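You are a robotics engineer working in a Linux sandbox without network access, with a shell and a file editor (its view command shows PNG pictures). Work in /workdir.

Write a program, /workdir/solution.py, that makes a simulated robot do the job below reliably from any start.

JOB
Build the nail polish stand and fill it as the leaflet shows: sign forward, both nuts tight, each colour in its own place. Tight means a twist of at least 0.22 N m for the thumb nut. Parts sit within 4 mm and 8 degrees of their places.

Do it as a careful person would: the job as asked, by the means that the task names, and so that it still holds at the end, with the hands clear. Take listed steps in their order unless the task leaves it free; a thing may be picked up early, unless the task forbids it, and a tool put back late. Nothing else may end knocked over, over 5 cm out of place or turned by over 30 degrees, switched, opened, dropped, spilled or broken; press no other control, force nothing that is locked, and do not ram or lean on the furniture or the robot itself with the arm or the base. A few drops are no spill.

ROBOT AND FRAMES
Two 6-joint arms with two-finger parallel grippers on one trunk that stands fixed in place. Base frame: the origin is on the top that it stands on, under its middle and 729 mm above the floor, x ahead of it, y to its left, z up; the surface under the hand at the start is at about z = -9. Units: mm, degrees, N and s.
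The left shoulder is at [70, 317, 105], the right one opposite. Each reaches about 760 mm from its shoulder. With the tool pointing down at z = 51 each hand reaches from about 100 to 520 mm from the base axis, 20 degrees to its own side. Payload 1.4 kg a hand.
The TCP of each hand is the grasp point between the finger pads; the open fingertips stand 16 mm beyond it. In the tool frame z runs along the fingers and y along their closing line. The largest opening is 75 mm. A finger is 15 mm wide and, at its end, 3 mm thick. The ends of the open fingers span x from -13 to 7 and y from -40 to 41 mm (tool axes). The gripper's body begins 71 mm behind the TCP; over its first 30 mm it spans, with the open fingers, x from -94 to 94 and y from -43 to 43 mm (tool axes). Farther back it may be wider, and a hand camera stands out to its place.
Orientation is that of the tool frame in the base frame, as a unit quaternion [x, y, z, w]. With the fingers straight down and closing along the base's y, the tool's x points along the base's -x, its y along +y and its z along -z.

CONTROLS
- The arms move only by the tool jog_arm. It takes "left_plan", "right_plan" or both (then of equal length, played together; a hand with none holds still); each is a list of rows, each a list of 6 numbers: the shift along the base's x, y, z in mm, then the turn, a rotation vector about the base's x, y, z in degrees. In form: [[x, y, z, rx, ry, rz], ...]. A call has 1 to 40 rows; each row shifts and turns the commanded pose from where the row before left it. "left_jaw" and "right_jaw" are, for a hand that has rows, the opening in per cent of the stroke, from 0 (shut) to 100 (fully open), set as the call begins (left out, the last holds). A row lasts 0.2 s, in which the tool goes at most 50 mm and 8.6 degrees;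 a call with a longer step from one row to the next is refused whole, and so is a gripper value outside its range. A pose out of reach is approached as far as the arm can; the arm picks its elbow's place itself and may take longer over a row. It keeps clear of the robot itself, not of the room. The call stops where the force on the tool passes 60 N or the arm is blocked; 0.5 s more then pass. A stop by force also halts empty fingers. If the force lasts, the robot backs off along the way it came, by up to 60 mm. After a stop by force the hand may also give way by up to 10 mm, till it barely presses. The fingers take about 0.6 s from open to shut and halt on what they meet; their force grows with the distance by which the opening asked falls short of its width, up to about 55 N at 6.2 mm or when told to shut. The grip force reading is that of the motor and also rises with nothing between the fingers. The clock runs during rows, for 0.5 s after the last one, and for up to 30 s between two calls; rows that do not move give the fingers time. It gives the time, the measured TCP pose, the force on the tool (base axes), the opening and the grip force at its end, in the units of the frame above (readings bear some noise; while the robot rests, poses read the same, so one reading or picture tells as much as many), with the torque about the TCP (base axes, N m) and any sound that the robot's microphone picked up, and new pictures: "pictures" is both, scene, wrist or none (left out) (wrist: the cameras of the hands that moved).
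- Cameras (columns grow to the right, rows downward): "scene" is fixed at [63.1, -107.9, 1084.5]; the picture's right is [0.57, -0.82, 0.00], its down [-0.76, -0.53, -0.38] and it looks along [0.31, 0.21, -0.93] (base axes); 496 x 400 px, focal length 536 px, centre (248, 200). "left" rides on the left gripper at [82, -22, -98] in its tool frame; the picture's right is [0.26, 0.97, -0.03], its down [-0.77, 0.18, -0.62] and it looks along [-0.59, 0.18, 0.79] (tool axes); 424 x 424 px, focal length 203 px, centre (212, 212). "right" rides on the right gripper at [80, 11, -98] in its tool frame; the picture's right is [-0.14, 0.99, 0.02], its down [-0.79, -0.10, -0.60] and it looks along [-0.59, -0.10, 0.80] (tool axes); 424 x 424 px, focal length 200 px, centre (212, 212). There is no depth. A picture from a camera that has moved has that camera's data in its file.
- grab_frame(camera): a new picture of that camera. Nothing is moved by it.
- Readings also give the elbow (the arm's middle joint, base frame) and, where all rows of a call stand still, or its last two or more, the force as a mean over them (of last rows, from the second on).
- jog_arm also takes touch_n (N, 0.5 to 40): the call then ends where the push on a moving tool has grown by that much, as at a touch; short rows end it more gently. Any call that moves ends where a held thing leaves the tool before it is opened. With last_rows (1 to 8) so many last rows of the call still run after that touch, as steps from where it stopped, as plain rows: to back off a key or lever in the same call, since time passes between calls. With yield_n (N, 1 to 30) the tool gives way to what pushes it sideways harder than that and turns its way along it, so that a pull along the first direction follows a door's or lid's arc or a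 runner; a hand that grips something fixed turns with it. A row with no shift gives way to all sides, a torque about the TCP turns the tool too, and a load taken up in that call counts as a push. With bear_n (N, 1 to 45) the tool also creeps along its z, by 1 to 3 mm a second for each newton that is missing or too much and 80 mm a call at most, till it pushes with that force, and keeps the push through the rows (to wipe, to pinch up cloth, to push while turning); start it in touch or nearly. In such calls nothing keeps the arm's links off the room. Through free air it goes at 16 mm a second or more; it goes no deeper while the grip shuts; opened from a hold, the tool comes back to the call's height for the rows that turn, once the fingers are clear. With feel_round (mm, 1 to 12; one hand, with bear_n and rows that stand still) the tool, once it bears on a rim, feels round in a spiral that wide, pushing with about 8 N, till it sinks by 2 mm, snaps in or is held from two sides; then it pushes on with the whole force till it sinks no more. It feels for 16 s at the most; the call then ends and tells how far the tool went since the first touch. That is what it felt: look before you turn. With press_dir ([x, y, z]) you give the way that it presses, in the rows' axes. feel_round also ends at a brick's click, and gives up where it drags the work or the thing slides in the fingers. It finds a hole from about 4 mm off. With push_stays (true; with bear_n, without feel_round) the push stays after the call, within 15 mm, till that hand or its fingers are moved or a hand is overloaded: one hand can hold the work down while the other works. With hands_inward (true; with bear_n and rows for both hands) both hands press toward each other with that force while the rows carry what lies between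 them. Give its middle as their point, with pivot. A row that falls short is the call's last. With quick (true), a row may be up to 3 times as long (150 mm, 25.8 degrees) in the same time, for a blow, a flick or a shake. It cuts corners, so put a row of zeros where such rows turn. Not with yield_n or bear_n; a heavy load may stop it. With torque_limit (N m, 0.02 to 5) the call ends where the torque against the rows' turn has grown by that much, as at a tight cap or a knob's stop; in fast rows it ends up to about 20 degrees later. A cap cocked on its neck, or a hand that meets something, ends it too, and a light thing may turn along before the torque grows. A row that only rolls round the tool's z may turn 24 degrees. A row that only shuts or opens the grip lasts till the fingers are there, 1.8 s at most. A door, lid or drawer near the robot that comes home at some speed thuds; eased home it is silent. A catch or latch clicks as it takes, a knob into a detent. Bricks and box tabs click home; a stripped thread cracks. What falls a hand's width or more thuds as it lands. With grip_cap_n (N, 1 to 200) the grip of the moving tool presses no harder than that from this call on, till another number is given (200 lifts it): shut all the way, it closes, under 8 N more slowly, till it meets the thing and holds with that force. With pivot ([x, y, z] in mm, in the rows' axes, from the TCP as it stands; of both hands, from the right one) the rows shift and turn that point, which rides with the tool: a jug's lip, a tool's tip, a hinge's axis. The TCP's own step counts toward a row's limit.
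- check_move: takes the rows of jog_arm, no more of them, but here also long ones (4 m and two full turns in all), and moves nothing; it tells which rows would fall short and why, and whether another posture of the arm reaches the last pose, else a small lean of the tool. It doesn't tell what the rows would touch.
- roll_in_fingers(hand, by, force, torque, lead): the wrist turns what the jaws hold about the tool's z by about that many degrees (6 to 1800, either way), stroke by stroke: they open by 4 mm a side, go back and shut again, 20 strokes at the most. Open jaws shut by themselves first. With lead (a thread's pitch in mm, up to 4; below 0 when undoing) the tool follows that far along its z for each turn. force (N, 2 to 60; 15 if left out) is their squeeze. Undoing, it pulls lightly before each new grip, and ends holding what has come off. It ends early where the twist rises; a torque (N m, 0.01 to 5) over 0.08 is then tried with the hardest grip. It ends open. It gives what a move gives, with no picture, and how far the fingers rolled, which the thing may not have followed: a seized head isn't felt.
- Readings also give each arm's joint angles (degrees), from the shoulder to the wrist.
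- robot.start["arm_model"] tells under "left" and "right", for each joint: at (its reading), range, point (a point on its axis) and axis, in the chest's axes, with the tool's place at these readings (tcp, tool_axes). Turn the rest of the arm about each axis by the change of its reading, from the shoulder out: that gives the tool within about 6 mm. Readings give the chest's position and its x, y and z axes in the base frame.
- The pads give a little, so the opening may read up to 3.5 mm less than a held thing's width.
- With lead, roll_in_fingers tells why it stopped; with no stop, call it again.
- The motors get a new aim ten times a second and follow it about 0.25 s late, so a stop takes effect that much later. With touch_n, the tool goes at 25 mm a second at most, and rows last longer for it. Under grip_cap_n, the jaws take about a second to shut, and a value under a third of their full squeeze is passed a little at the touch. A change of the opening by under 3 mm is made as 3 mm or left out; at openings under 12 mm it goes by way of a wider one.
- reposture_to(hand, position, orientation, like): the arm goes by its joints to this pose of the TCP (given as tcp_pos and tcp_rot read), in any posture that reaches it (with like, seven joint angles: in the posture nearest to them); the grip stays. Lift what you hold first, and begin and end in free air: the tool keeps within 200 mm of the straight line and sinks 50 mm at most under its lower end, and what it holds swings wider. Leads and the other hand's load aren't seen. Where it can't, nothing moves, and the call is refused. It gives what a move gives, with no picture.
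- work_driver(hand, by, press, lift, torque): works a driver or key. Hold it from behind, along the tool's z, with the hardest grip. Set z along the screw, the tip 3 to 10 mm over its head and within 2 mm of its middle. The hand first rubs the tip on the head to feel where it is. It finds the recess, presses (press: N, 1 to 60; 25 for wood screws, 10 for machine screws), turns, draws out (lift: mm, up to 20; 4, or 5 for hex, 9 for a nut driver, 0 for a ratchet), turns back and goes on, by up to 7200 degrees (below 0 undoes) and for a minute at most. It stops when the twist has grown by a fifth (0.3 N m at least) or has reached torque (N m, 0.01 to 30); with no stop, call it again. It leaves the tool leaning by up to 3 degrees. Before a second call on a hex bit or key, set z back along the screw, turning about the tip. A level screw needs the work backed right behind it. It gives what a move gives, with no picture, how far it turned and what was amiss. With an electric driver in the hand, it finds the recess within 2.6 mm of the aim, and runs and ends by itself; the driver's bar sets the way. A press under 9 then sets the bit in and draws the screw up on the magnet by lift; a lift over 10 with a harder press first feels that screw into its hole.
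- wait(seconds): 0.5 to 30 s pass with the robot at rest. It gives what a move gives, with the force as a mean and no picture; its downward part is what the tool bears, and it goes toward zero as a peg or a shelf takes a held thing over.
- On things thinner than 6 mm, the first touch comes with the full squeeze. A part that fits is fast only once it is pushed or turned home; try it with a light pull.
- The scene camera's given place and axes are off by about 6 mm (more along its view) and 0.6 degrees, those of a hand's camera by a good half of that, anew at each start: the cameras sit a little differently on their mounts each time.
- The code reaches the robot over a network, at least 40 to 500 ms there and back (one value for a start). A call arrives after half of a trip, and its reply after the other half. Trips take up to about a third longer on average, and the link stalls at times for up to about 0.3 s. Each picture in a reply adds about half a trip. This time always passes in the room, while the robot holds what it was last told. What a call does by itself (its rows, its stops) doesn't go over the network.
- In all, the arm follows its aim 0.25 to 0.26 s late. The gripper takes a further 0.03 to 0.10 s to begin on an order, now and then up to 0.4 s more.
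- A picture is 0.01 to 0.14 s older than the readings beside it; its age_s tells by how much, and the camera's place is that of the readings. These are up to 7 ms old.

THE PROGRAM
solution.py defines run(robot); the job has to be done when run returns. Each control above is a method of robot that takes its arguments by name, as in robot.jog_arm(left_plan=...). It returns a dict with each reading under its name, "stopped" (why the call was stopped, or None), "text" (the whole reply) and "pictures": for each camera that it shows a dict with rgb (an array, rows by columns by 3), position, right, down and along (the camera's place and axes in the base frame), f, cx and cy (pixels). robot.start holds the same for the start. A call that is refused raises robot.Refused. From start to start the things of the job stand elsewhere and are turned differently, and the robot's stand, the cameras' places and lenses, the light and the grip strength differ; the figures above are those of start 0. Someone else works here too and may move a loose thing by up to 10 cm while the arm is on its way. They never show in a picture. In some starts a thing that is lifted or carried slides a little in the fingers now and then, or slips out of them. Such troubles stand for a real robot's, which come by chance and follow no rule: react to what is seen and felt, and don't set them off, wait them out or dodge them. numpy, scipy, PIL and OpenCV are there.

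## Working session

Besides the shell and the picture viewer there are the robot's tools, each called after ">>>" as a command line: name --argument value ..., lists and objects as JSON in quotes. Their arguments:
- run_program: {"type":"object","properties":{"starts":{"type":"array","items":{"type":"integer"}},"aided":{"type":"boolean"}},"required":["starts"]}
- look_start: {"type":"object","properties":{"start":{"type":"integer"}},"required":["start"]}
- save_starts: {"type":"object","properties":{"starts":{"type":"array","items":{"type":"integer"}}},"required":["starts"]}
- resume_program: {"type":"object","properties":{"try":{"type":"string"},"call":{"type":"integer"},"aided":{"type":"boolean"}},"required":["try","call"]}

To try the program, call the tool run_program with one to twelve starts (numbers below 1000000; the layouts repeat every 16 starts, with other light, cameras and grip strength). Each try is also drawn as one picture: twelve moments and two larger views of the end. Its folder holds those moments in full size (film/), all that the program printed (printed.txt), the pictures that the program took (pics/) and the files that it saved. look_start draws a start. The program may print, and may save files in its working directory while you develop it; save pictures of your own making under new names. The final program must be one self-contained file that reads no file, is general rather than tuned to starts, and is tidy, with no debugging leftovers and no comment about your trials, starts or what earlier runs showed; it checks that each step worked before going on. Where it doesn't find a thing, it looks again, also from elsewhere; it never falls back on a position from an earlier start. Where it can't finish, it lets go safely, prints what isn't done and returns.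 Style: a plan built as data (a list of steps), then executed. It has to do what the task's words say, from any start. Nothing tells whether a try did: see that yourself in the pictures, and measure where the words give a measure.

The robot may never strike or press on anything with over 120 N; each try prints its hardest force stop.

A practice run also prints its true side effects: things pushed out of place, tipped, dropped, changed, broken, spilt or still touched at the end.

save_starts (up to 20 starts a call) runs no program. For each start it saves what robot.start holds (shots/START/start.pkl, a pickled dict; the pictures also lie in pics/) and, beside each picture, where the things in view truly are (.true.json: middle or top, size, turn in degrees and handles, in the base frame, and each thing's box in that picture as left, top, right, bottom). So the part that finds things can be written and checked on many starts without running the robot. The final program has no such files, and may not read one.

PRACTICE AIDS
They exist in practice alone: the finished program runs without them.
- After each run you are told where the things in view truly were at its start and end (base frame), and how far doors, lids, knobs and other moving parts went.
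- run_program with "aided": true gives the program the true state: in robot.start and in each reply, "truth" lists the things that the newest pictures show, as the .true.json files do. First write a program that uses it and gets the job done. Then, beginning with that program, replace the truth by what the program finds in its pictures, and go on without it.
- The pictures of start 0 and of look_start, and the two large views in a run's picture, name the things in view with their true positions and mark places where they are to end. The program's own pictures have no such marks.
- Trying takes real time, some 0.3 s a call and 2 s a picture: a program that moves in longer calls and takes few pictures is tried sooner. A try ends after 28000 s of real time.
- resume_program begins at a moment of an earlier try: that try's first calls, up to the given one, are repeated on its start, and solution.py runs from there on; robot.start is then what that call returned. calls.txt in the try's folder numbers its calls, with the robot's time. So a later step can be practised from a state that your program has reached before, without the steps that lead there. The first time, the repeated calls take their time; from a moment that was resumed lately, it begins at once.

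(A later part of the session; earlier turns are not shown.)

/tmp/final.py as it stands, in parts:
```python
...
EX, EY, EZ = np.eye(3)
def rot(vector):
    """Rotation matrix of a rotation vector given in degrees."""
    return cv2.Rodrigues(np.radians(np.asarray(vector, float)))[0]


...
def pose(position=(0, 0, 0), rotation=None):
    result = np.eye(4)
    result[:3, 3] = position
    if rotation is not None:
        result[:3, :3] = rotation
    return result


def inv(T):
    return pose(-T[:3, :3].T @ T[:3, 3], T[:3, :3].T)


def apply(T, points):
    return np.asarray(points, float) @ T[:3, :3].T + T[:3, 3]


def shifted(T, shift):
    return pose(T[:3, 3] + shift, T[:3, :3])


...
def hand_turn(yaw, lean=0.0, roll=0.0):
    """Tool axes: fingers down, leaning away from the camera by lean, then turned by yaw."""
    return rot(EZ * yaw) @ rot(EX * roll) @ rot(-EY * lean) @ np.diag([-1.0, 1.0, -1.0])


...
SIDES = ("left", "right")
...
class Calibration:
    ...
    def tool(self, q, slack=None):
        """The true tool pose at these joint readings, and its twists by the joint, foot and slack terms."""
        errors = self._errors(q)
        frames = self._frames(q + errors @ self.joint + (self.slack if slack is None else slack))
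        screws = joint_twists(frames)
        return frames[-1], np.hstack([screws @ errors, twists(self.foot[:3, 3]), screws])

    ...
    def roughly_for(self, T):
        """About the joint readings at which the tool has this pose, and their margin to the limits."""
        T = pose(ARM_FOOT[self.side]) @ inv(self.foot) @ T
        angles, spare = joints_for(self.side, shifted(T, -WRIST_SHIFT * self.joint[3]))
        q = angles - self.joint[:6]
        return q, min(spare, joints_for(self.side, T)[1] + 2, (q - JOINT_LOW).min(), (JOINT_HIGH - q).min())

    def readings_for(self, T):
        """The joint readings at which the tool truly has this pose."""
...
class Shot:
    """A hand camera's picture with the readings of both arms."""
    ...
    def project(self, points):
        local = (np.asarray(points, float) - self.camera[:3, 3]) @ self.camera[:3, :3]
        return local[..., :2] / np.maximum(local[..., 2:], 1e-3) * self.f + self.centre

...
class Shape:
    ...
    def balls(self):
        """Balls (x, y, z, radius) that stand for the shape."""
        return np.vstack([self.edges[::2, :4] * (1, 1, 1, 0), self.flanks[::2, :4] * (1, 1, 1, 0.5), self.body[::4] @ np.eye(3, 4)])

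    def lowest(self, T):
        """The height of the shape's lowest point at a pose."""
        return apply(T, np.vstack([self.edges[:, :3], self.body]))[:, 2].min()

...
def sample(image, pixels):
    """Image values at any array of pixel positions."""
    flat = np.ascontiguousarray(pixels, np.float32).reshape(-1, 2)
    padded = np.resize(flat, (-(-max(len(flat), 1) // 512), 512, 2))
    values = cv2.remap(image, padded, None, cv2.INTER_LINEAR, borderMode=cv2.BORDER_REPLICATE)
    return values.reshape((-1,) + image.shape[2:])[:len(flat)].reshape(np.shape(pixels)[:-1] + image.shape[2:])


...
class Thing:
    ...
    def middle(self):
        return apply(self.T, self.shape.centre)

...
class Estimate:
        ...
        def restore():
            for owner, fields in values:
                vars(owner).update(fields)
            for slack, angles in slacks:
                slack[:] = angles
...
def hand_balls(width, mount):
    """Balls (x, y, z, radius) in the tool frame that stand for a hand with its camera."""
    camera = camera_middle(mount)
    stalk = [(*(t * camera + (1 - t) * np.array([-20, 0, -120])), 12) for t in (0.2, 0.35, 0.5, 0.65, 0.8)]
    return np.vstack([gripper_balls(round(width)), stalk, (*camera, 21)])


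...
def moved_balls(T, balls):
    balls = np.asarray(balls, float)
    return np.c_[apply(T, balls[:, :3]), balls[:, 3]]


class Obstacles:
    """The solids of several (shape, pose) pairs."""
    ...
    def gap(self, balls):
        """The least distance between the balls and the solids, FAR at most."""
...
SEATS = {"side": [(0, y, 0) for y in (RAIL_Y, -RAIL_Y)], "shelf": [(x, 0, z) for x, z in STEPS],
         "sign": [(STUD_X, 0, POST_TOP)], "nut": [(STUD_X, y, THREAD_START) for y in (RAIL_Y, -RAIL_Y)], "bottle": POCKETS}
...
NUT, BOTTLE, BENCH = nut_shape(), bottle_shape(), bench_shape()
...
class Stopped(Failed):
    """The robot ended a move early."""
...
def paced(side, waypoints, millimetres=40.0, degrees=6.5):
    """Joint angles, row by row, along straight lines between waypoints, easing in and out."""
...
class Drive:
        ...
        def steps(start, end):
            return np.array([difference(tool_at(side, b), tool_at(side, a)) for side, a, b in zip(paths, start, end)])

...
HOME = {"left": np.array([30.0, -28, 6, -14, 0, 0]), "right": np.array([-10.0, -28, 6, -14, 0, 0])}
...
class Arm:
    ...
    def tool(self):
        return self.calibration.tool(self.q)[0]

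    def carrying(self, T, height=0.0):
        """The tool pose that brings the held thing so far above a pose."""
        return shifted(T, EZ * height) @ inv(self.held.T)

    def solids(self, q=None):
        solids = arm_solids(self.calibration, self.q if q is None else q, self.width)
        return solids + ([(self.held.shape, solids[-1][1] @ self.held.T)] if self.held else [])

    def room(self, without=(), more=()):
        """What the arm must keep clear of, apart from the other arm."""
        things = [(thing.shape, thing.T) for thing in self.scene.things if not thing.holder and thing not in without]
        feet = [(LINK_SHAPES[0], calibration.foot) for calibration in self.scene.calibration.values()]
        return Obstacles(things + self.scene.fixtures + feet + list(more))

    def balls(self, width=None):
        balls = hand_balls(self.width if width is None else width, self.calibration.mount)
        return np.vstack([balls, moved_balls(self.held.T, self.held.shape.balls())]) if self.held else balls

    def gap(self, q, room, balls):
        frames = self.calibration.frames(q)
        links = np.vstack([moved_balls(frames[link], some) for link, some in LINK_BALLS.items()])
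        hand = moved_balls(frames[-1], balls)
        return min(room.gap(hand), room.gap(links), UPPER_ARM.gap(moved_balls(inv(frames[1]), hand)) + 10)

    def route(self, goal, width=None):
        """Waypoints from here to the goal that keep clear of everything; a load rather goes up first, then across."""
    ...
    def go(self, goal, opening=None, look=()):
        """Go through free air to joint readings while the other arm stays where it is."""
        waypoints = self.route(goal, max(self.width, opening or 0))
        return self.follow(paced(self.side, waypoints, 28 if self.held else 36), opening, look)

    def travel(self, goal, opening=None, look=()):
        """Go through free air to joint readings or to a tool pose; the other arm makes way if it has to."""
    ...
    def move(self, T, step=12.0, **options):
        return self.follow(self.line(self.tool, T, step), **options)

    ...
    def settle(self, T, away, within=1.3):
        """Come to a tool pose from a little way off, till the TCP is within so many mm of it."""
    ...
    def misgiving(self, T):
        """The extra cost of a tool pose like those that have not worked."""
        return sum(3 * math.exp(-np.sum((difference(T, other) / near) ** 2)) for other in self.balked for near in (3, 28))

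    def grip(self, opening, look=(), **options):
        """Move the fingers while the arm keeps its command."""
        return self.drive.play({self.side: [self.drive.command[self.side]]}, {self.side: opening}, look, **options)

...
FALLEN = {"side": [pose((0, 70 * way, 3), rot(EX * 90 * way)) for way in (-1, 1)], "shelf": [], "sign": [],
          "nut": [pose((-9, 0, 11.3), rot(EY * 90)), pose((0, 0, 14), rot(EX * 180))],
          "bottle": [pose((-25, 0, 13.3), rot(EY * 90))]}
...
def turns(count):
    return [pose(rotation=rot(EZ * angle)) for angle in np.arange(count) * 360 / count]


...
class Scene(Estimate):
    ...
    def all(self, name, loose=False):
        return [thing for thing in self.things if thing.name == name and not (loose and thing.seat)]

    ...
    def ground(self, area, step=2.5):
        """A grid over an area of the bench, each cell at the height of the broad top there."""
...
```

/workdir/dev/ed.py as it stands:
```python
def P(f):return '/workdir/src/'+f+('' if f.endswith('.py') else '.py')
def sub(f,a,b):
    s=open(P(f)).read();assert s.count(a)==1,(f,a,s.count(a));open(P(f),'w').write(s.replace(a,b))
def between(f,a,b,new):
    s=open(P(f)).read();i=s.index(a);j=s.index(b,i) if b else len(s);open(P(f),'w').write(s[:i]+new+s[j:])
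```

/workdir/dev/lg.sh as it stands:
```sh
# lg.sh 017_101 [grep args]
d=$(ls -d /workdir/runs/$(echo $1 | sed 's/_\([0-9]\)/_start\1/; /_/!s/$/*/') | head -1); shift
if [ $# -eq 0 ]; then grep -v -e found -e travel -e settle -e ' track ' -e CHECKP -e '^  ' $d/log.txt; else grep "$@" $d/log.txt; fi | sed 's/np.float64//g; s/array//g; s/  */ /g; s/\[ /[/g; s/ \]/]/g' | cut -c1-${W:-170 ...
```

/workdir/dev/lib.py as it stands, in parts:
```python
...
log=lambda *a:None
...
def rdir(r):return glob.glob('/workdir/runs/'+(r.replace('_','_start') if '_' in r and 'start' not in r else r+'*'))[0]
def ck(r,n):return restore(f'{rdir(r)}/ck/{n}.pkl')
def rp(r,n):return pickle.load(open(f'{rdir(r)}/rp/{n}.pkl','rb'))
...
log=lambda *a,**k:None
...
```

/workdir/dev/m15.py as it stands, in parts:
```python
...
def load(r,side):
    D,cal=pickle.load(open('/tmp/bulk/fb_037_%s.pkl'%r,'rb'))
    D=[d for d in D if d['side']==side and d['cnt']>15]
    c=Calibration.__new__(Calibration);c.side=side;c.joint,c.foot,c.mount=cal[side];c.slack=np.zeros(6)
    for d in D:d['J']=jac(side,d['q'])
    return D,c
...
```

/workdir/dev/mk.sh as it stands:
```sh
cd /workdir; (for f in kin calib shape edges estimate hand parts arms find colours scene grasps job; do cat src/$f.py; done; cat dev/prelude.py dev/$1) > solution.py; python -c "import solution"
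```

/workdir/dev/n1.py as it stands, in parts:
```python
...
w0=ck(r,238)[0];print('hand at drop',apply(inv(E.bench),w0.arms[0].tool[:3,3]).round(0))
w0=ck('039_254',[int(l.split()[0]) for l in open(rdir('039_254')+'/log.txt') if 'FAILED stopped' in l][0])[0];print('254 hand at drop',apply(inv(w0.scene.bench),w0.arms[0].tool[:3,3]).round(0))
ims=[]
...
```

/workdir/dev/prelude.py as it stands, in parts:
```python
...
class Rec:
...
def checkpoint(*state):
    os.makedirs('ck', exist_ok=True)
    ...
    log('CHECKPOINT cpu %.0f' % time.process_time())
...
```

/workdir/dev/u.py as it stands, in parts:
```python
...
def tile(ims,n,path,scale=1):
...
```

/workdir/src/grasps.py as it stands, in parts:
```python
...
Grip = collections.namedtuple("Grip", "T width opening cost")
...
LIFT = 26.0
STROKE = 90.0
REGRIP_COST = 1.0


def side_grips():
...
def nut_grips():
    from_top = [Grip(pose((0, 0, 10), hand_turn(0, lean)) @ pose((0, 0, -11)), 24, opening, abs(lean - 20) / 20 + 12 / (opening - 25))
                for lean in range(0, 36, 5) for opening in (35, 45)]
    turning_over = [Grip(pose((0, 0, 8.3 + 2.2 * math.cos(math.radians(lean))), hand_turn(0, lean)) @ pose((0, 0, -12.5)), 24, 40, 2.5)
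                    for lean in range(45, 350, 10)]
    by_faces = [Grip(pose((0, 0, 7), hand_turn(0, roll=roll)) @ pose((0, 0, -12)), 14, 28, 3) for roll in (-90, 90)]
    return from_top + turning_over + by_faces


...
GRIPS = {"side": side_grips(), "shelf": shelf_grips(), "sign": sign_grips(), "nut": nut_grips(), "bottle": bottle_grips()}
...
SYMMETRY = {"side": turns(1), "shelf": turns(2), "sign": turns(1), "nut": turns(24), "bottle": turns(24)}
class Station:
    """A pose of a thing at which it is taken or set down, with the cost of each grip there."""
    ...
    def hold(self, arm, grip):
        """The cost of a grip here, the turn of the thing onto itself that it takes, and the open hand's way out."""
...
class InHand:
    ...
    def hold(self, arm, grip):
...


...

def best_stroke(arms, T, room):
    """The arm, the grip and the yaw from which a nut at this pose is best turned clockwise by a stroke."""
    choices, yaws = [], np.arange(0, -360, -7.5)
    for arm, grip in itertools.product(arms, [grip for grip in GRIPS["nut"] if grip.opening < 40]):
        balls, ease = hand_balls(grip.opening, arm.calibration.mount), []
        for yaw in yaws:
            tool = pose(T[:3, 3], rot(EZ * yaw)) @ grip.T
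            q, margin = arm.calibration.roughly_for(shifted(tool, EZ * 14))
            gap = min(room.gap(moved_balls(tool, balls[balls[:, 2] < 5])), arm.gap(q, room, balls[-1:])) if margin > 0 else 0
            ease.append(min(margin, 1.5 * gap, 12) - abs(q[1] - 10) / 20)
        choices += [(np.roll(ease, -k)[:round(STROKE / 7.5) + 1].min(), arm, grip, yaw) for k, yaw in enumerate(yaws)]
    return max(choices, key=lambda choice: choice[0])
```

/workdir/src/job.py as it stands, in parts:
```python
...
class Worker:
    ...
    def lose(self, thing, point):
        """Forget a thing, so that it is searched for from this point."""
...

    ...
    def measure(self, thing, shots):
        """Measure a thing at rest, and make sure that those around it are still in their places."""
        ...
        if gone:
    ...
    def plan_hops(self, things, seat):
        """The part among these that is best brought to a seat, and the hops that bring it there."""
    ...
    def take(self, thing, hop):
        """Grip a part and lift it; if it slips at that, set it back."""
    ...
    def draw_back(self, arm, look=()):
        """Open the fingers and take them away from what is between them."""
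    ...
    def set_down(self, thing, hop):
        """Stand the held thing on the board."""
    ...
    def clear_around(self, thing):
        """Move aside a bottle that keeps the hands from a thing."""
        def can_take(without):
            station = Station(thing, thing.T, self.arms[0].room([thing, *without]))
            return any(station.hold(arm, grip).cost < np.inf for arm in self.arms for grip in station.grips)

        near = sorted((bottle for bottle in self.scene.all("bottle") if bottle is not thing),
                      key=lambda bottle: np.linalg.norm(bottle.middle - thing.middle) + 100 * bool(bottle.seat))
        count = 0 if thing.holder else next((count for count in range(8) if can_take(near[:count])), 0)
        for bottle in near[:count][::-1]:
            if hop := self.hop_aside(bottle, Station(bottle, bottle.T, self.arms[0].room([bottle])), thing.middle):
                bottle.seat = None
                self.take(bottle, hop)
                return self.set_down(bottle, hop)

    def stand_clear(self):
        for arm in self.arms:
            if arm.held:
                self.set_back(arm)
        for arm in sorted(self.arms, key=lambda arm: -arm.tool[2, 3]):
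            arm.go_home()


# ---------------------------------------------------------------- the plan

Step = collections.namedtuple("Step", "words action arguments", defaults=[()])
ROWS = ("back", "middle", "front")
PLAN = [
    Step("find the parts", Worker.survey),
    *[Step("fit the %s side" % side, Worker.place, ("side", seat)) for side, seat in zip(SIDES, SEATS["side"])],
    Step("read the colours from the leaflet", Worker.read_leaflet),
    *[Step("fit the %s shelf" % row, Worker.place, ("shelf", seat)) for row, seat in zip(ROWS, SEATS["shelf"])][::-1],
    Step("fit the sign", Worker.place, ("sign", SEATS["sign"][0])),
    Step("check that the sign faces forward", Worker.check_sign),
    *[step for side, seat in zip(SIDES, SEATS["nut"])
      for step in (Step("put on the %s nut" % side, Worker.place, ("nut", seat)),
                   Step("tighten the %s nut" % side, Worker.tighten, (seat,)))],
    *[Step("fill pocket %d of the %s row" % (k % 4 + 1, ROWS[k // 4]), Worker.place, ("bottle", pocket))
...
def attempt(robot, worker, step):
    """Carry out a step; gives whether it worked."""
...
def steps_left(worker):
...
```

```bash
cd /workdir/dev; cat > n3.py <<'E'
from lib import *
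r='039_252';w=ck(r,449)[0];E=w.scene;nut=E.all('nut',True)[0];room=w.arms[0].room([nut]);S=Station(nut,nut.T,room)
for arm in w.arms:
  for g in GRIPS['nut'][-2:]:
    print(arm.side,S.hold(arm,g).cost)
    for k,turn in enumerate(SYMMETRY['nut']):
        T=nut.T@turn@g.T
        if T[2,2]>-.2:continue
        q,m=arm.calibration.roughly_for(T);b=hand_balls(g.opening,arm.calibration.mount);up=b[:,2]<-20;p=moved_balls(T,b)
        L=inv(E.bench)@T
        print('  z',L[:3,2].round(2),'x',L[:3,0].round(1),'margin %.0f upper %.1f lower %.1f itself %.1f'%(m,room.gap(p[up]),room.gap(p[~up]),S.itself.gap(p)))
E
python n3.py
```

```text
left inf
  z [ 0.94  0.22 -0.26] x [0.3 0.1 1. ] margin -31 upper -45.8 lower -4.6 itself 7.0
  z [ 0.84  0.2  -0.5 ] x [0.5 0.1 0.9] margin -14 upper -28.3 lower -3.1 itself 7.0
  z [ 0.69  0.16 -0.71] x [0.7 0.2 0.7] margin -9 upper -28.0 lower -4.7 itself 7.0
  z [ 0.49  0.12 -0.87] x [0.8 0.2 0.5] margin -8 upper -30.3 lower -1.6 itself 7.0
  z [ 0.25  0.06 -0.97] x [0.9 0.2 0.3] margin -10 upper -22.8 lower 0.4 itself 7.0
  z [-0.    0.01 -1.  ] x [1.  0.2 0. ] margin -14 upper -32.3 lower 5.5 itself 7.0
  z [-0.25 -0.05 -0.97] x [ 0.9  0.2 -0.3] margin -20 upper -10.9 lower 4.8 itself 7.0
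  z [-0.49 -0.11 -0.87] x [ 0.8  0.2 -0.5] margin -31 upper -1.3 lower 4.4 itself 7.0
  z [-0.69 -0.15 -0.71] x [ 0.7  0.2 -0.7] margin -51 upper -15.8 lower 2.8 itself 7.0
  z [-0.84 -0.19 -0.5 ] x [ 0.5  0.1 -0.9] margin -87 upper -35.2 lower -0.8 itself 7.0
  z [-0.94 -0.21 -0.26] x [ 0.3  0.1 -1. ] margin -115 upper -50.1 lower -4.1 itself 7.0
left inf
  z [ 0.94  0.22 -0.26] x [-0.3 -0.1 -1. ] margin 28 upper -50.5 lower -4.0 itself 7.0
  z [ 0.84  0.2  -0.5 ] x [-0.5 -0.1 -0.9] margin 40 upper -28.3 lower 2.6 itself 7.0
  z [ 0.69  0.16 -0.71] x [-0.7 -0.2 -0.7] margin 53 upper -30.2 lower 4.5 itself 7.0
  z [ 0.49  0.12 -0.87] x [-0.8 -0.2 -0.5] margin 47 upper -28.3 lower 5.1 itself 7.0
  z [ 0.25  0.06 -0.97] x [-0.9 -0.2 -0.3] margin 29 upper -14.2 lower 4.2 itself 7.0
  z [-0.    0.01 -1.  ] x [-1.  -0.2 -0. ] margin 9 upper -9.9 lower 2.6 itself 7.0
  z [-0.25 -0.05 -0.97] x [-0.9 -0.2  0.3] margin -21 upper -13.0 lower 0.4 itself 7.0
  z [-0.49 -0.11 -0.87] x [-0.8 -0.2  0.5] margin -59 upper 6.1 lower -3.4 itself 7.0
  z [-0.69 -0.15 -0.71] x [-0.7 -0.2  0.7] margin -92 upper -13.7 lower -6.3 itself 7.0
  z [-0.84 -0.19 -0.5 ] x [-0.5 -0.1  0.9] margin -118 upper -28.4 lower -6.4 itself 7.0
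  z [-0.94 -0.21 -0.26] x [-0.3 -0.1  1. ] margin -137 upper -52.8 lower -6.9 itself 7.0
right inf
  z [ 0.94  0.22 -0.26] x [0.3 0.1 1. ] margin -46 upper -45.8 lower -4.6 itself 7.0
  z [ 0.84  0.2  -0.5 ] x [0.5 0.1 0.9] margin -34 upper -28.3 lower -3.1 itself 7.0
  z [ 0.69  0.16 -0.71] x [0.7 0.2 0.7] margin -28 upper -28.0 lower -4.7 itself 7.0
  z [ 0.49  0.12 -0.87] x [0.8 0.2 0.5] margin -25 upper -30.3 lower -1.6 itself 7.0
  z [ 0.25  0.06 -0.97] x [0.9 0.2 0.3] margin -26 upper -22.8 lower 0.4 itself 7.0
  z [-0.    0.01 -1.  ] x [1.  0.2 0. ] margin -28 upper -32.3 lower 5.5 itself 7.0
  z [-0.25 -0.05 -0.97] x [ 0.9  0.2 -0.3] margin -32 upper -10.9 lower 4.8 itself 7.0
  z [-0.49 -0.11 -0.87] x [ 0.8  0.2 -0.5] margin -77 upper -1.3 lower 4.4 itself 7.0
  z [-0.69 -0.15 -0.71] x [ 0.7  0.2 -0.7] margin -124 upper -27.0 lower 2.8 itself 7.0
  z [-0.84 -0.19 -0.5 ] x [ 0.5  0.1 -0.9] margin -164 upper -37.9 lower -0.8 itself 7.0
  z [-0.94 -0.21 -0.26] x [ 0.3  0.1 -1. ] margin -194 upper -54.8 lower -4.1 itself 7.0
right inf
  z [ 0.94  0.22 -0.26] x [-0.3 -0.1 -1. ] margin 44 upper -55.0 lower -4.0 itself 7.0
  z [ 0.84  0.2  -0.5 ] x [-0.5 -0.1 -0.9] margin 51 upper -28.3 lower 2.6 itself 7.0
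  z [ 0.69  0.16 -0.71] x [-0.7 -0.2 -0.7] margin 61 upper -30.2 lower 4.5 itself 7.0
  z [ 0.49  0.12 -0.87] x [-0.8 -0.2 -0.5] margin 45 upper -28.3 lower 5.1 itself 7.0
  z [ 0.25  0.06 -0.97] x [-0.9 -0.2 -0.3] margin 12 upper -6.9 lower 4.2 itself 7.0
  z [-0.    0.01 -1.  ] x [-1.  -0.2 -0. ] margin -42 upper -3.5 lower 2.6 itself 7.0
  z [-0.25 -0.05 -0.97] x [-0.9 -0.2  0.3] margin -91 upper -9.4 lower 0.4 itself 7.0
  z [-0.49 -0.11 -0.87] x [-0.8 -0.2  0.5] margin -135 upper -4.0 lower -3.4 itself 7.0
  z [-0.69 -0.15 -0.71] x [-0.7 -0.2  0.7] margin -172 upper -13.7 lower -6.3 itself 7.0
  z [-0.84 -0.19 -0.5 ] x [-0.5 -0.1  0.9] margin -200 upper -28.4 lower -6.4 itself 7.0
  z [-0.94 -0.21 -0.26] x [-0.3 -0.1  1. ] margin -219 upper -52.8 lower -6.9 itself 7.0
```

```bash
cd /workdir/dev; cat e5.py; cat > n4.py <<'E'
# drop poses under real nut routes -> which can be taken
from lib import *
rng=np.random.default_rng(int(sys.argv[1]));out=[]
for r in sys.argv[2:]:
    L=[l.split() for l in open(rdir(r)+'/log.txt')]
    for k,side in enumerate(SIDES):
        n=int([l for l in L if l[2:]==('STEP put on the %s nut'%side).split()][0][0]);w=ck(r,n)[0];E=w.scene
        nut,h=w.plan_hops(E.all('nut',True),SEATS['nut'][k]);h=h[-1];arm=h.arm
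        T0=shifted(nut.T@h.take.turn@h.grip.T,EZ*LIFT);w.drive.q[arm.side]=arm.calibration.readings_for(T0);w.drive.q[arm.other.side]=HOME[arm.other.side]
        nut.T,nut.holder,arm.held=inv(h.grip.T),arm.side,nut
        try:way=arm.route(arm.calibration.readings_for(arm.carrying(h.goal@h.leave.turn,LIFT)),24)
        except Failed:continue
        P=[apply(inv(E.bench),arm.calibration.tool(q)[0][:3,3]) for q in paced(arm.side,way,28)]
        nut.holder=arm.held=None;room=arm.room([nut]);c=0
        while c<5:
            p=P[rng.integers(len(P))][:2]+rng.normal(0,12,2);g=E.ground((p,p),1)[0,0];kind=rng.integers(3)
            nut.T=E.bench@pose(g,rot(EZ*rng.uniform(0,360)))@([pose()]+FALLEN['nut'])[kind]
            b=moved_balls(nut.T,NUT.balls());b[:,2]=np.maximum(b[:,2],apply(E.bench,g)[2]+3);b[:,3]=0
            if room.gap(b)<0:continue
            c+=1;S=Station(nut,nut.T,room)
            old=any(S.hold(a,g_).cost<np.inf for a in w.arms for g_ in S.grips[:-2]);new=old or any(S.hold(a,g_).cost<np.inf for a in w.arms for g_ in S.grips[-2:])
            out.append((r,n,E.things.index(nut),nut.T,kind,old,new))
            if not old:print(r,side,g.round(),'UEF'[kind],'faces' if new else 'NONE',flush=True)
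print(len(out),sum(o[5] for o in out),sum(o[6] for o in out));pickle.dump(out,open('/tmp/bulk/drops%s.pkl'%sys.argv[1],'wb'))
E
(python n4.py 0 039_240 039_241 039_244 039_246 039_247 > /tmp/o0 2>&1 & python n4.py 1 039_248 039_249 039_250 039_251 039_253 > /tmp/o1 2>&1; wait); cat /tmp/o0 /tmp/o1
```

```text
def run(robot):
    r=Rec(robot); start=int(os.getcwd().split('start')[-1].split('_')[0]); rng=np.random.default_rng(start)
    kinds={'nut','bottle'}|({'side'} if start%16 in (2,7) else {'shelf'} if start%16 in (3,8) else set())
    armed=[False]; go=Arm.go
    def dropping(self,goal,opening=None,look=()):
        if not (self.held and armed[0]): return go(self,goal,opening,look)
        armed[0]=False
        path=paced(self.side,self.route(goal,self.width),28); k=int(len(path)*rng.uniform(.2,.85))+1
        self.follow(path[:k]); log('DROP',self.held.name,apply(inv(self.scene.bench)@self.tool,self.held.middle))
        self.follow(path[k-1:k+2],self.width+10); self.grip(0)
        raise Stopped('dropped on purpose')
    Arm.go=dropping
    try:
        resumed=robot.start['time_s']>1
        w=restore('/workdir/runs/032_start174/ck/551.pkl',r)[0] if resumed else Worker(r)
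        w.vain_searches=0
        if resumed or start==157: kinds=set()
        n=collections.Counter(); skip={s for s in PLAN if 'tighten' in s.words or 'filled' in s.words or 'pocket' in s.words and (resumed or s.words[12:] not in ('1 of the back row','3 of the back row','4 of the middle row'))}
        if start==157: skip=set(PLAN[3:])
        while (steps:=[s for s in steps_left(w) if s not in skip]):
            s=steps[0]; armed[0]=s.action is Worker.place and s.arguments[0] in kinds and (n[s]==0 or armed[0])
            n[s]+=1
            if attempt(r,w,s): w.done.add(s.words)
            elif n[s]>4 or w.vain_searches:
                print('GIVEN UP'); log('GIVEN UP'); skip.add(s); w.vain_searches=0
                r.jog_arm(left_plan=[[0]*6],right_plan=[[0]*6],pictures='both')
                if not s.arguments or s.arguments[0] not in ('nut','bottle') or w.scene.missing('bottle'): break
                COUNTS['nut']-=w.scene.missing('nut')
        checkpoint(w)
    except Exception: log(traceback.format_exc());print(traceback.format_exc()[-200:])
039_241 left [104.   9. -16.] F NONE
039_244 left [47. 90. 87.] E faces
039_244 left [161. -95. -16.] E NONE
039_246 left [105.  -0. -16.] E NONE
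039_246 left [103.  65. -16.] F NONE
039_246 left [ 129. -140.  -16.] E faces
50 44 46
039_248 left [116.  39. -16.] E NONE
039_248 left [74. 74. -0.] F NONE
039_248 left [77. 78. -0.] E NONE
039_248 right [  76. -137.  -16.] F NONE
039_249 left [88. 73. -0.] U NONE
039_249 left [162.   2. -16.] E NONE
039_250 left [113. -85. -16.] F NONE
039_251 left [ 14. -12.  -0.] F NONE
039_251 right [114. -92. -16.] E NONE
039_253 left [168.  56. -16.] E NONE
039_253 left [107. 117. -16.] F NONE
039_253 left [ 86. 114.   0.] E NONE
50 38 38
```

```bash
cd /workdir/dev; cat > n5.py <<'E'
from lib import *
D=[o for k in (0,1) for o in pickle.load(open('/tmp/bulk/drops%d.pkl'%k,'rb')) if not o[5]]
w=ck('039_252',449)[0];nut=w.scene.all('nut',True)[0];D.insert(0,('039_252',449,w.scene.things.index(nut),nut.T,1,0,0))
def about(v):return pose((0,0,8),rot(v))@pose((0,0,-8))
for r,n,i,T,kind,_,new in D:
    w=ck(r,n)[0];E=w.scene;nut=E.things[i];nut.T=T;room=w.arms[0].room([nut]);res=[]
    for gs,sk in ((GRIPS['nut'][-2:],[EX*a for a in (0,-14,14,-28,28)]),(GRIPS['nut'][:-2:2],[EX*a for a in (-12,12,-24,24)])):
        S=Station(nut,T,room);S.turns=[(np.abs(v).sum()/10,t@about(v)) for t in SYMMETRY['nut'] for v in sk]
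        res.append(round(min(S.hold(a,g).cost for a in w.arms for g in gs),1))
    print(r,apply(inv(E.bench),nut.middle).round(),'UEF'[kind],*res,flush=True)
E
python n5.py
```

```text
039_252 [115. -86.  -4.] E inf inf
039_241 [104.   9.  -9.] F inf inf
039_244 [48. 88. 98.] E 1.8 inf
039_244 [159. -94.  -5.] E inf inf
039_246 [105.   2.  -5.] E inf inf
039_246 [103.  65.  -9.] F inf inf
039_246 [ 128. -139.   -5.] E 1.0 3.8
039_248 [118.  39.  -5.] E inf inf
039_248 [74. 74.  7.] F inf inf
039_248 [78. 79. 11.] E inf inf
039_248 [  76. -137.   -9.] F inf inf
039_249 [88. 73.  7.] U inf 9.9
039_249 [163.   4.  -5.] E inf inf
039_250 [113. -85.  -9.] F inf inf
039_251 [ 14. -12.   7.] F inf inf
039_251 [112. -92.  -5.] E inf inf
039_253 [169.  54.  -5.] E inf inf
039_253 [107. 117.  -9.] F inf inf
039_253 [ 88. 116.  11.] E inf inf
```

```bash
cd /workdir/dev; cat > n6.py <<'E'
from lib import *
D=[o for k in (0,1) for o in pickle.load(open('/tmp/bulk/drops%d.pkl'%k,'rb')) if not o[5]]
w=ck('039_252',449)[0];nut=w.scene.all('nut',True)[0];D.insert(0,('039_252',449,w.scene.things.index(nut),nut.T,1,0,0))
rng=np.random.default_rng(0)
def best_sweep(arms,thing,room,random):
    floor=thing.shape.lowest(thing.T);balls=moved_balls(thing.T,thing.shape.balls());itself=Obstacles([(thing.shape,thing.T)])
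    core=np.r_[thing.middle[:2],floor+9,7];best=(0,None)
    for heading in range(0,360,15):
        way=rot(EZ*heading)@EX
        far=next((far for far in range(5,75,5) if room.gap(core[None]+np.r_[way*far,0])<0),75)-15
        if far<20:continue
        start=core[:3]*(1,1,0)+EZ*(floor+6)+way*(((balls[:,:3]-core[:3])@way).min()-10)
        gain=room.gap(np.array([[*(core[:3]+way*far+EZ*120),100]]))-room.gap(np.array([[*(core[:3]+EZ*120),100]]))
        if gain<-1:continue
        for arm in arms:
            hb=hand_balls(0,arm.calibration.mount);up=hb[:,2]<-20
            for angles in random.uniform((-180,-30,-45),(180,55,45),(400,3)):
                T=pose(start,hand_turn(*angles))@pose((0,0,-16));shifts=(EZ*0,way*far,way*far/2,EZ*26)
                if min(arm.calibration.roughly_for(shifted(T,s))[1] for s in shifts[:2])<3:continue
                p=moved_balls(T,hb);g=2*itself.gap(p)
                for s in shifts:
                    if g>0:g=min(g,room.gap(p[up]+np.r_[s,0])-3,2*room.gap(p[~up]+np.r_[s,0]))
                if g>0 and g+gain/5>best[0]:best=(g+gain/5,arm.side,heading,far,round(gain),round(g,1),angles.round())
    return best
for r,n,i,T,kind,_,new in D[int(sys.argv[1])::2]:
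    w=ck(r,n)[0];E=w.scene;nut=E.things[i];nut.T=T;room=w.arms[0].room([nut]);t0=time.time()
    print(r,apply(inv(E.bench),nut.middle).round(),'UEF'[kind],*best_sweep(w.arms,nut,room,rng)[1:],'t%.0f'%(time.time()-t0),flush=True)
E
(python n6.py 0 > /tmp/o0 2>&1 & python n6.py 1 > /tmp/o1 2>&1; wait); cat /tmp/o0 /tmp/o1
```

```text
039_252 [115. -86.  -4.] E left 300 60 36 0.2 [62.  3. -1.] t1
039_244 [48. 88. 98.] E left 75 60 26 3.0 [-137.  -24.   11.] t1
039_246 [105.   2.  -5.] E left 300 25 7 3.5 [89.  5. 15.] t1
039_246 [ 128. -139.   -5.] E left 300 60 54 8.9 [28. -3. -1.] t3
039_248 [74. 74.  7.] F None t3
039_248 [  76. -137.   -9.] F right 0 60 36 6.9 [-18.   6.  44.] t3
039_249 [163.   4.  -5.] E left 300 35 14 7.5 [86. -7.  6.] t1
039_251 [ 14. -12.   7.] F None t2
039_253 [169.  54.  -5.] E left 285 60 31 5.0 [ 91.  12. -20.] t1
039_253 [ 88. 116.  11.] E left 120 60 48 2.1 [-48.   3. -21.] t3
039_241 [104.   9.  -9.] F left 285 45 10 2.4 [65.  0. 10.] t1
039_244 [159. -94.  -5.] E right 45 25 18 7.4 [-82.  -7.   9.] t2
039_246 [103.  65.  -9.] F left 75 60 11 2.2 [-89. -15. -20.] t1
039_248 [118.  39.  -5.] E left 270 60 1 4.1 [86.  1.  5.] t0
039_248 [78. 79. 11.] E None t3
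039_249 [88. 73.  7.] U None t3
039_250 [113. -85.  -9.] F right 75 25 14 6.4 [-71. -24.   1.] t1
039_251 [112. -92.  -5.] E right 270 60 30 1.6 [32. 13. 13.] t2
039_253 [107. 117.  -9.] F left 120 60 37 2.7 [-72. -17. -19.] t3
```

```bash
cd /workdir/dev; python - <<'E'
from ed import *
sub('grasps',"14, 28, 3) for roll","14, 28, 6) for roll")
sub('grasps','REGRIP_COST = 1.0\n','REGRIP_COST = 1.0\nSWEEPING = Grip(pose(), 0, 9, 0)\n')
sub('grasps','def best_stroke(','''def best_sweep(arms, thing, room, random):
    """The arm, the tool pose and the shift with which the fingertips best push a small thing into the open, or None."""
    itself, outline = Obstacles([(thing.shape, thing.T)]), moved_balls(thing.T, thing.shape.balls())[:, :3]
    spot, best = np.r_[thing.middle[:2], thing.shape.lowest(thing.T) + 7], (0, None)

    def clear(shift, radius):
        return room.gap(np.r_[spot + shift + EZ * (radius - 4), radius][None])

    for way, arm in itertools.product([turn[:3, 0] for turn in turns(36)], arms):
        free = next((far for far in range(5, 200, 5) if clear(way * far, 8) < 0), 200) - 15
        gain = clear(way * free, 120) - clear(0, 120)
        if free < 20 or gain < 5:
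            continue
        shift, balls = way * min(free, 70), hand_balls(SWEEPING.opening, arm.calibration.mount)
        tip, upper = spot + way * (((outline - spot) @ way).min() - 16), balls[:, 2] < -20
        for angles in random.uniform((-180, -30, -45), (180, 55, 45), (600, 3)):
            T = pose(tip, hand_turn(*angles)) @ pose((0, 0, -16))
            placed = moved_balls(T, balls)
            gap = min(2 * itself.gap(placed), 8)
            for step in (0 * EZ, shift, shift / 3, shift * 2 / 3, EZ * LIFT, shift + EZ * LIFT):
                if gap > 0:
                    moved, (q, margin) = placed + np.r_[step, 0], arm.calibration.roughly_for(shifted(T, step))
                    gap = min(gap, margin - 3, 2 * room.gap(moved[~upper]), room.gap(moved[upper]) - 3)
                    gap = min(gap, arm.gap(q, room, balls[upper])) if gap > 0 else 0
            if (merit := gap * min(gain, 30) / (1 + arm.misgiving(T))) > best[0]:
                best = merit, (arm, T, shift)
    return best[1]


def best_stroke(''')
sub('job','''        """Move aside a bottle that keeps the hands from a thing."""
''','''        """Move aside a bottle that keeps the hands from a thing, or else push the thing into the open."""
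''')
sub('job','''                return self.set_down(bottle, hop)
''','''                return self.set_down(bottle, hop)
        if thing.name in ("nut", "bottle") and not thing.holder and apply(inv(self.scene.bench), thing.middle)[2] < 15:
            if sweep := best_sweep(self.arms, thing, self.arms[0].room([thing]), self.random):
                self.sweep(thing, *sweep)

    def sweep(self, thing, arm, T, shift):
        """Push a thing along the ground with the fingertips; it has to be found again afterwards."""
        from_thing = shifted(T, -thing.middle)

        def behind(height=0.0):
            return shifted(from_thing, thing.middle + EZ * height)

        log("sweep", arm.side, apply(inv(self.scene.bench), thing.middle), shift @ self.scene.bench[:3, :3], T[:3, 2])  # DEV
        arm.balked.append(T)
        self.measure(thing, arm.travel(behind(LIFT), SWEEPING.opening, [arm.side]))
        arm.settle(behind(LIFT - 4), EZ, 2.5)
        arm.grasp, arm.way_out = SWEEPING, EZ * LIFT
        arm.move(behind(3), 5)
        arm.settle(behind(), EZ, 2)
        end = shifted(behind(), shift)
        self.lose(thing, thing.middle + shift)
        arm.move(end, 4, touching=True)
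        self.draw_back(arm)
''')
E
cat > n6.py <<'E'
from lib import *
D=[o for k in (0,1) for o in pickle.load(open('/tmp/bulk/drops%d.pkl'%k,'rb')) if not o[5]]
w=ck('039_252',449)[0];nut=w.scene.all('nut',True)[0];D.insert(0,('039_252',449,w.scene.things.index(nut),nut.T,1,0,0))
rng=np.random.default_rng(0)
for r,n,i,T,kind,_,new in D[int(sys.argv[1])::2]:
    w=ck(r,n)[0];E=w.scene;nut=E.things[i];nut.T=T;room=w.arms[0].room([nut]);t0=time.time();s=best_sweep(w.arms,nut,room,rng);o=''
    if s:
        a,T,sh=s;o='%s %s z%s'%(a.side,(sh@E.bench[:3,:3]).round(),(T[:3,2]@E.bench[:3,:3]).round(1))
        for b in w.arms:w.drive.q[b.side]=HOME[b.side]
        try:a.route(a.calibration.readings_for(shifted(T,EZ*LIFT)),35)
        except NoWay:o+=' NOWAY'
    print(r,apply(inv(E.bench),nut.middle).round(),'UEF'[kind],o,'t%.0f'%(time.time()-t0),flush=True)
E
(python n6.py 0 > /tmp/o0 2>&1 & python n6.py 1 > /tmp/o1 2>&1; wait); cat /tmp/o0 /tmp/o1; grep -n " 1060\|1059" ../runs/039_start252/calls.txt | head -5; tail -2 ../runs/039_start252/calls.txt | cut -c1-200
```

```text
039_252 [115. -86.  -4.] E right [ 3. 20. -0.] z[-0.2  0.4 -0.9] t3
039_244 [48. 88. 98.] E left [ 4. 70.  0.] z[ 0.4 -0.1 -0.9] t11
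039_246 [105.   2.  -5.] E left [ 7. 70.  0.] z[-0.2  0.1 -1. ] t4
039_246 [ 128. -139.   -5.] E left [45. 31.  0.] z[ 0.  0. -1.] t14
039_248 [74. 74.  7.] F  t15
039_248 [  76. -137.   -9.] F right [69. 13.  0.] z[-0.   0.3 -1. ] t14
039_249 [163.   4.  -5.] E left [  7. -70.   0.] z[-0.1 -0.2 -1. ] t4
039_251 [ 14. -12.   7.] F  t14
039_253 [169.  54.  -5.] E left [  9. -34.   0.] z[ 0.3 -0.2 -0.9] t3
039_253 [ 88. 116.  11.] E left [-28.  28.  -0.] z[-0.1 -0.4 -0.9] t14
039_241 [104.   9.  -9.] F left [ 13. -58.   0.] z[-0.2 -0.3 -0.9] t3
039_244 [159. -94.  -5.] E right [-38. -59.  -0.] z[ 0.2  0.3 -0.9] t8
039_246 [103.  65.  -9.] F  t4
039_248 [118.  39.  -5.] E  t0
039_248 [78. 79. 11.] E  t13
039_249 [88. 73.  7.] U  t16
039_250 [113. -85.  -9.] F left [  4. -70.  -0.] z[-0.1 -0.4 -0.9] t7
039_251 [112. -92.  -5.] E right [-11.  28.  -0.] z[-0.2  0.3 -0.9] t6
039_253 [107. 117.  -9.] F left [-30.  63.  -0.] z[-0.2 -0.1 -1. ] t19
449:449 1059.5 s jog_arm
484 1219.1 s check_move
485 1222.8 s jog_arm
```

```bash
cd /workdir/dev; python - <<'E'
from ed import *
between('grasps','def best_sweep(','def best_stroke(','''def best_sweep(arms, thing, room, random):
    """The arm, the tool pose and the shift with which the fingertips best push a small thing into the open, or None."""
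    itself, outline = Obstacles([(thing.shape, thing.T)]), moved_balls(thing.T, thing.shape.balls())[:, :3]
    spot, exits, best = np.r_[thing.middle[:2], thing.shape.lowest(thing.T) + 8], [], (0, None)

    def clear(shift, radius):
        return room.gap(np.r_[spot + shift + EZ * (radius - 5), radius][None]) > 0

    for way in (turn[:3, 0] for turn in turns(48)):
        free = itertools.takewhile(lambda far: clear(way * far, 8), range(5, 220, 5))
        exits += [(way, far + 10) for far in free if clear(way * far, 80)][:1]
    for _ in range(8000 if exits and not clear(0, 80) else 0):
        (way, far), arm = exits[random.integers(len(exits))], arms[random.integers(len(arms))]
        tip, length = spot + way * (((outline - spot) @ way).min() - random.uniform(10, 25)), min(far, random.uniform(25, 90))
        T = pose(tip, hand_turn(*random.uniform((-180, -30, -45), (180, 55, 45)))) @ pose((0, 0, -16))
        shift = way * (length + ((outline - tip) @ way).min() - 7)
        worth = length / far / (far + 50) / (1 + arm.misgiving(T))
        balls = hand_balls(SWEEPING.opening, arm.calibration.mount)
        gap = min(2 * itself.gap(moved_balls(T, balls)), 7)
        for step in (shift, 0 * EZ, shift / 3, shift * 2 / 3, EZ * LIFT, shift + EZ * LIFT):
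            if gap * worth > best[0]:
                q, margin = arm.calibration.roughly_for(shifted(T, step))
                gap = min(gap, margin - 3, 2 * room.gap(moved_balls(shifted(T, step), balls)) - 2)
            if gap * worth > best[0]:
                gap = min(gap, arm.gap(arm.calibration.readings_for(shifted(T, step)), room, balls[balls[:, 2] < -20]) - 3)
        if gap * worth > best[0]:
            best = gap * worth, (arm, T, shift)
    return best[1]


'''.replace("q, margin = arm.calibration.roughly_for(shifted(T, step))","margin = arm.calibration.roughly_for(shifted(T, step))[1]"))
E
(python n6.py 0 > /tmp/o0 2>&1 & python n6.py 1 > /tmp/o1 2>&1; wait); cat /tmp/o0 /tmp/o1
```

```text
039_252 [115. -86.  -4.] E left [  2. -45.   0.] z[-0.  -0.4 -0.9] t7
039_244 [48. 88. 98.] E left [14. 98.  0.] z[ 0.4  0.2 -0.9] t5
039_246 [105.   2.  -5.] E left [  3. -93.   0.] z[-0.1  0.1 -1. ] t4
039_246 [ 128. -139.   -5.] E left [-12. -53.  -0.] z[-0.1 -0.3 -1. ] t3
039_248 [74. 74.  7.] F  t5
039_248 [  76. -137.   -9.] F right [ 85. -10.   0.] z[-0.2  0.5 -0.9] t4
039_249 [163.   4.  -5.] E left [  5. -99.   0.] z[ 0.  -0.1 -1. ] t2
039_251 [ 14. -12.   7.] F  t4
039_253 [169.  54.  -5.] E left [  0. -41.   0.] z[ 0.4 -0.3 -0.9] t4
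039_253 [ 88. 116.  11.] E left [ 38. -48.   0.] z[-0.  -0.6 -0.8] t5
039_241 [104.   9.  -9.] F left [   5. -102.   -0.] z[-0.2 -0.3 -0.9] t5
039_244 [159. -94.  -5.] E right [ -9. -62.  -0.] z[ 0.1  0.5 -0.9] t3
039_246 [103.  65.  -9.] F  t0
039_248 [118.  39.  -5.] E  t0
039_248 [78. 79. 11.] E  t5
039_249 [88. 73.  7.] U  t5
039_250 [113. -85.  -9.] F right [  4. -80.  -0.] z[-0.2  0.5 -0.9] t4
039_251 [112. -92.  -5.] E left [  6. -94.  -0.] z[-0.2 -0.3 -0.9] t4
039_253 [107. 117.  -9.] F  t0
```

```bash
cd /workdir; sed -i 's/range(5, 220, 5))/range(5, 300, 5))/' src/grasps.py; cat > dev/e8.py <<'E'
def run(robot):
    r=Rec(robot); start=int(os.getcwd().split('start')[-1].split('_')[0]); rng=np.random.default_rng(start)
    armed=[False]; go=Arm.go
    def dropping(self,goal,opening=None,look=()):
        if not (self.held and armed[0]): return go(self,goal,opening,look)
        armed[0]=False; B=self.scene.bench; room=self.room(more=self.other.solids()); spot=[(110,rng.uniform(-105,-60)),(rng.uniform(55,100),-138),(110,rng.uniform(-70,0))][rng.choice(3,p=(.6,.25,.15))]
        for z in np.arange(40,260,.1):
            T=pose(apply(B,(*spot,z)),hand_turn(*rng.uniform((-120,-10,-30),(120,45,30))))@pose(-self.held.middle); q,m=self.calibration.roughly_for(T)
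            if m>6 and self.gap(q,room,self.balls())>14: break
        go(self,self.calibration.readings_for(T)); log('DROP',self.held.name,apply(inv(B)@self.tool,self.held.middle))
        self.grip(self.width+10); self.grip(0)
        raise Stopped('dropped on purpose')
    Arm.go=dropping
    try:
        resumed=robot.start['time_s']>1
        w=restore('/workdir/runs/039_start252/ck/449.pkl',r)[0] if resumed else Worker(r)
        w.failures=0
        n=collections.Counter(); skip={s for s in PLAN if 'tighten' in s.words or 'check' in s.words or 'pocket' in s.words or 'leaflet' in s.words}
        while (steps:=[s for s in steps_left(w) if s not in skip]):
            s=steps[0]; armed[0]=not resumed and s.action is Worker.place and s.arguments[0]=='nut' and (n[s]==0 or armed[0])
            n[s]+=1
            if attempt(r,w,s): w.done.add(s.words)
            elif n[s]>6 or w.vain_searches:
                print('GIVEN UP'); log('GIVEN UP'); break
        checkpoint(w)
    except Exception: log(traceback.format_exc());print(traceback.format_exc()[-200:])
E
sh dev/mk.sh e8.py
```

```text
(no output)
```

>>> resume_program --try "039_start252" --call 449 --aided true

```text
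start 252: the program ran to its end; ended at 1238 s after 59 calls; force stops 0; side effects: none; picture: runs/040_start252/film.png
truly, at the start (base frame, mm): stepped side middle [428.0, 129.0, 85.0], turned -3.0 degrees; stepped side middle [484.0, 103.0, 85.0], turned -9.0 degrees; polish shelf middle [282.0, -290.0, 18.0], turned 95.0 degrees; polish shelf middle [361.0, -310.0, 18.0], turned 97.0 degrees; polish shelf middle [434.0, -289.0, 18.0], turned 87.0 degrees; header sign middle [483.0, -298.0, 34.0], turned 84.0 degrees; display polish bottle middle [516.0, 358.0, 37.0], turned 106.0 degrees; display polish bottle middle [213.0, 305.0, 37.0], turned -154.0 degrees; display polish bottle middle [518.0, 277.0, 37.0], turned 117.0 degrees; display polish bottle middle [377.0, 346.0, 37.0], turned 86.0 degrees; display polish bottle middle [416.0, 303.0, 37.0], turned -82.0 degrees; display polish bottle middle [468.0, 294.0, 37.0], turned -25.0 degrees; display polish bottle middle [343.0, 429.0, 37.0], turned 168.0 degrees; display polish bottle middle [383.0, 450.0, 37.0], turned 160.0 degrees; display polish bottle middle [488.0, 242.0, 37.0], turned 82.0 degrees; display polish bottle middle [502.0, 450.0, 37.0], turned 3.0 degrees
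truly, at the end (base frame, mm): stepped side middle [313.0, 234.0, 101.0], turned -93.0 degrees; stepped side middle [305.0, 34.0, 101.0], turned -92.0 degrees; polish shelf middle [300.0, 135.0, 75.0], turned -92.0 degrees; polish shelf middle [256.0, 137.0, 50.0], turned -92.0 degrees; polish shelf middle [344.0, 133.0, 100.0], turned -92.0 degrees; header sign middle [376.0, 132.0, 186.0], turned -92.0 degrees; display polish bottle middle [516.0, 358.0, 37.0], turned 106.0 degrees; display polish bottle middle [213.0, 305.0, 37.0], turned -154.0 degrees; display polish bottle middle [518.0, 277.0, 37.0], turned 117.0 degrees; display polish bottle middle [377.0, 346.0, 37.0], turned 86.0 degrees; display polish bottle middle [416.0, 303.0, 37.0], turned -82.0 degrees; display polish bottle middle [468.0, 294.0, 37.0], turned -25.0 degrees; display polish bottle middle [342.0, 429.0, 37.0], turned 168.0 degrees; display polish bottle middle [383.0, 450.0, 37.0], turned 160.0 degrees; display polish bottle middle [488.0, 242.0, 37.0], turned 82.0 degrees; display polish bottle middle [502.0, 450.0, 37.0], turned 3.0 degrees
Trying to put on the right nut: no grip brings the nut to its place.
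```

```bash
cd /workdir; rm -rf runs/040_*/pics; sh dev/lg.sh 040_252 -E "STEP|FAILED|found|sweep|hop|>>" | cut -c1-200; cd dev; cat > n7.py <<'E'
from lib import *
r=sys.argv[1];d=rdir(r);w=ck(r,max(int(x[:-4]) for x in os.listdir(d+'/ck')))[0];E=w.scene
print([apply(inv(E.base.T),n.T[:3,3]).round(1) for n in E.all('nut')]);ims=[]
ks=sorted(int(x[:-4]) for x in os.listdir(d+'/rp'))
for k,p in [(k,(115,-110,-5)) for k in ks[:6]]+[(ks[-1],(67,-100,160))]:
    R=rp(r,k)
    for s in R['pictures']:
        v=Shot(R,s,E.calibration);c=v.project(apply(E.bench,p))
        A,B=np.meshgrid(np.linspace(70,-70,260),np.linspace(70,-70,260));ims.append(sample(v.rgb,c+np.dstack([A,B])))
tile(ims,4,'/workdir/v/a.png')
E
python n7.py 040_252
```

```text
449 0 STEP put on the right nut
449 0 sweep left [115.25 -85.71 -3.87] [1.86 -52.41 0.] [-0.02 -0.29 -0.96]
461 1115 FAILED no grip brings the nut to its place 
461 1115 STEP put on the right nut
482 1185 found nut [116.39 -124.87 -16.4] [0. 0. 1.] 0.87
482 1185 hops [('right', (5.7), ([-8.84, 0. , 18.69]), ([0.71, 0. , -0.71]), ([67., -100., 157.]))]
[array([ 66.8, 100.2, 152.1]), array([  66.7, -100.7,  157.3])]
```

View /workdir/v/a.png

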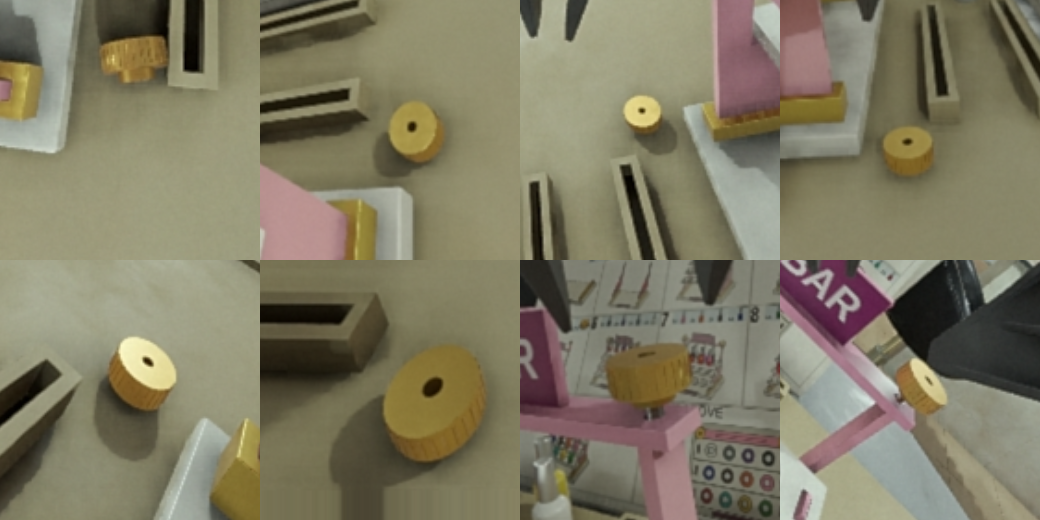

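```bash
cd /workdir; sh dev/mk.sh e8.py; tail -5 solution.py; ls runs | tail -2
```

```text
            if attempt(r,w,s): w.done.add(s.words)
            elif n[s]>6 or w.vain_searches:
                print('GIVEN UP'); log('GIVEN UP'); break
        checkpoint(w)
    except Exception: log(traceback.format_exc());print(traceback.format_exc()[-200:])
039_start254
040_start252
```

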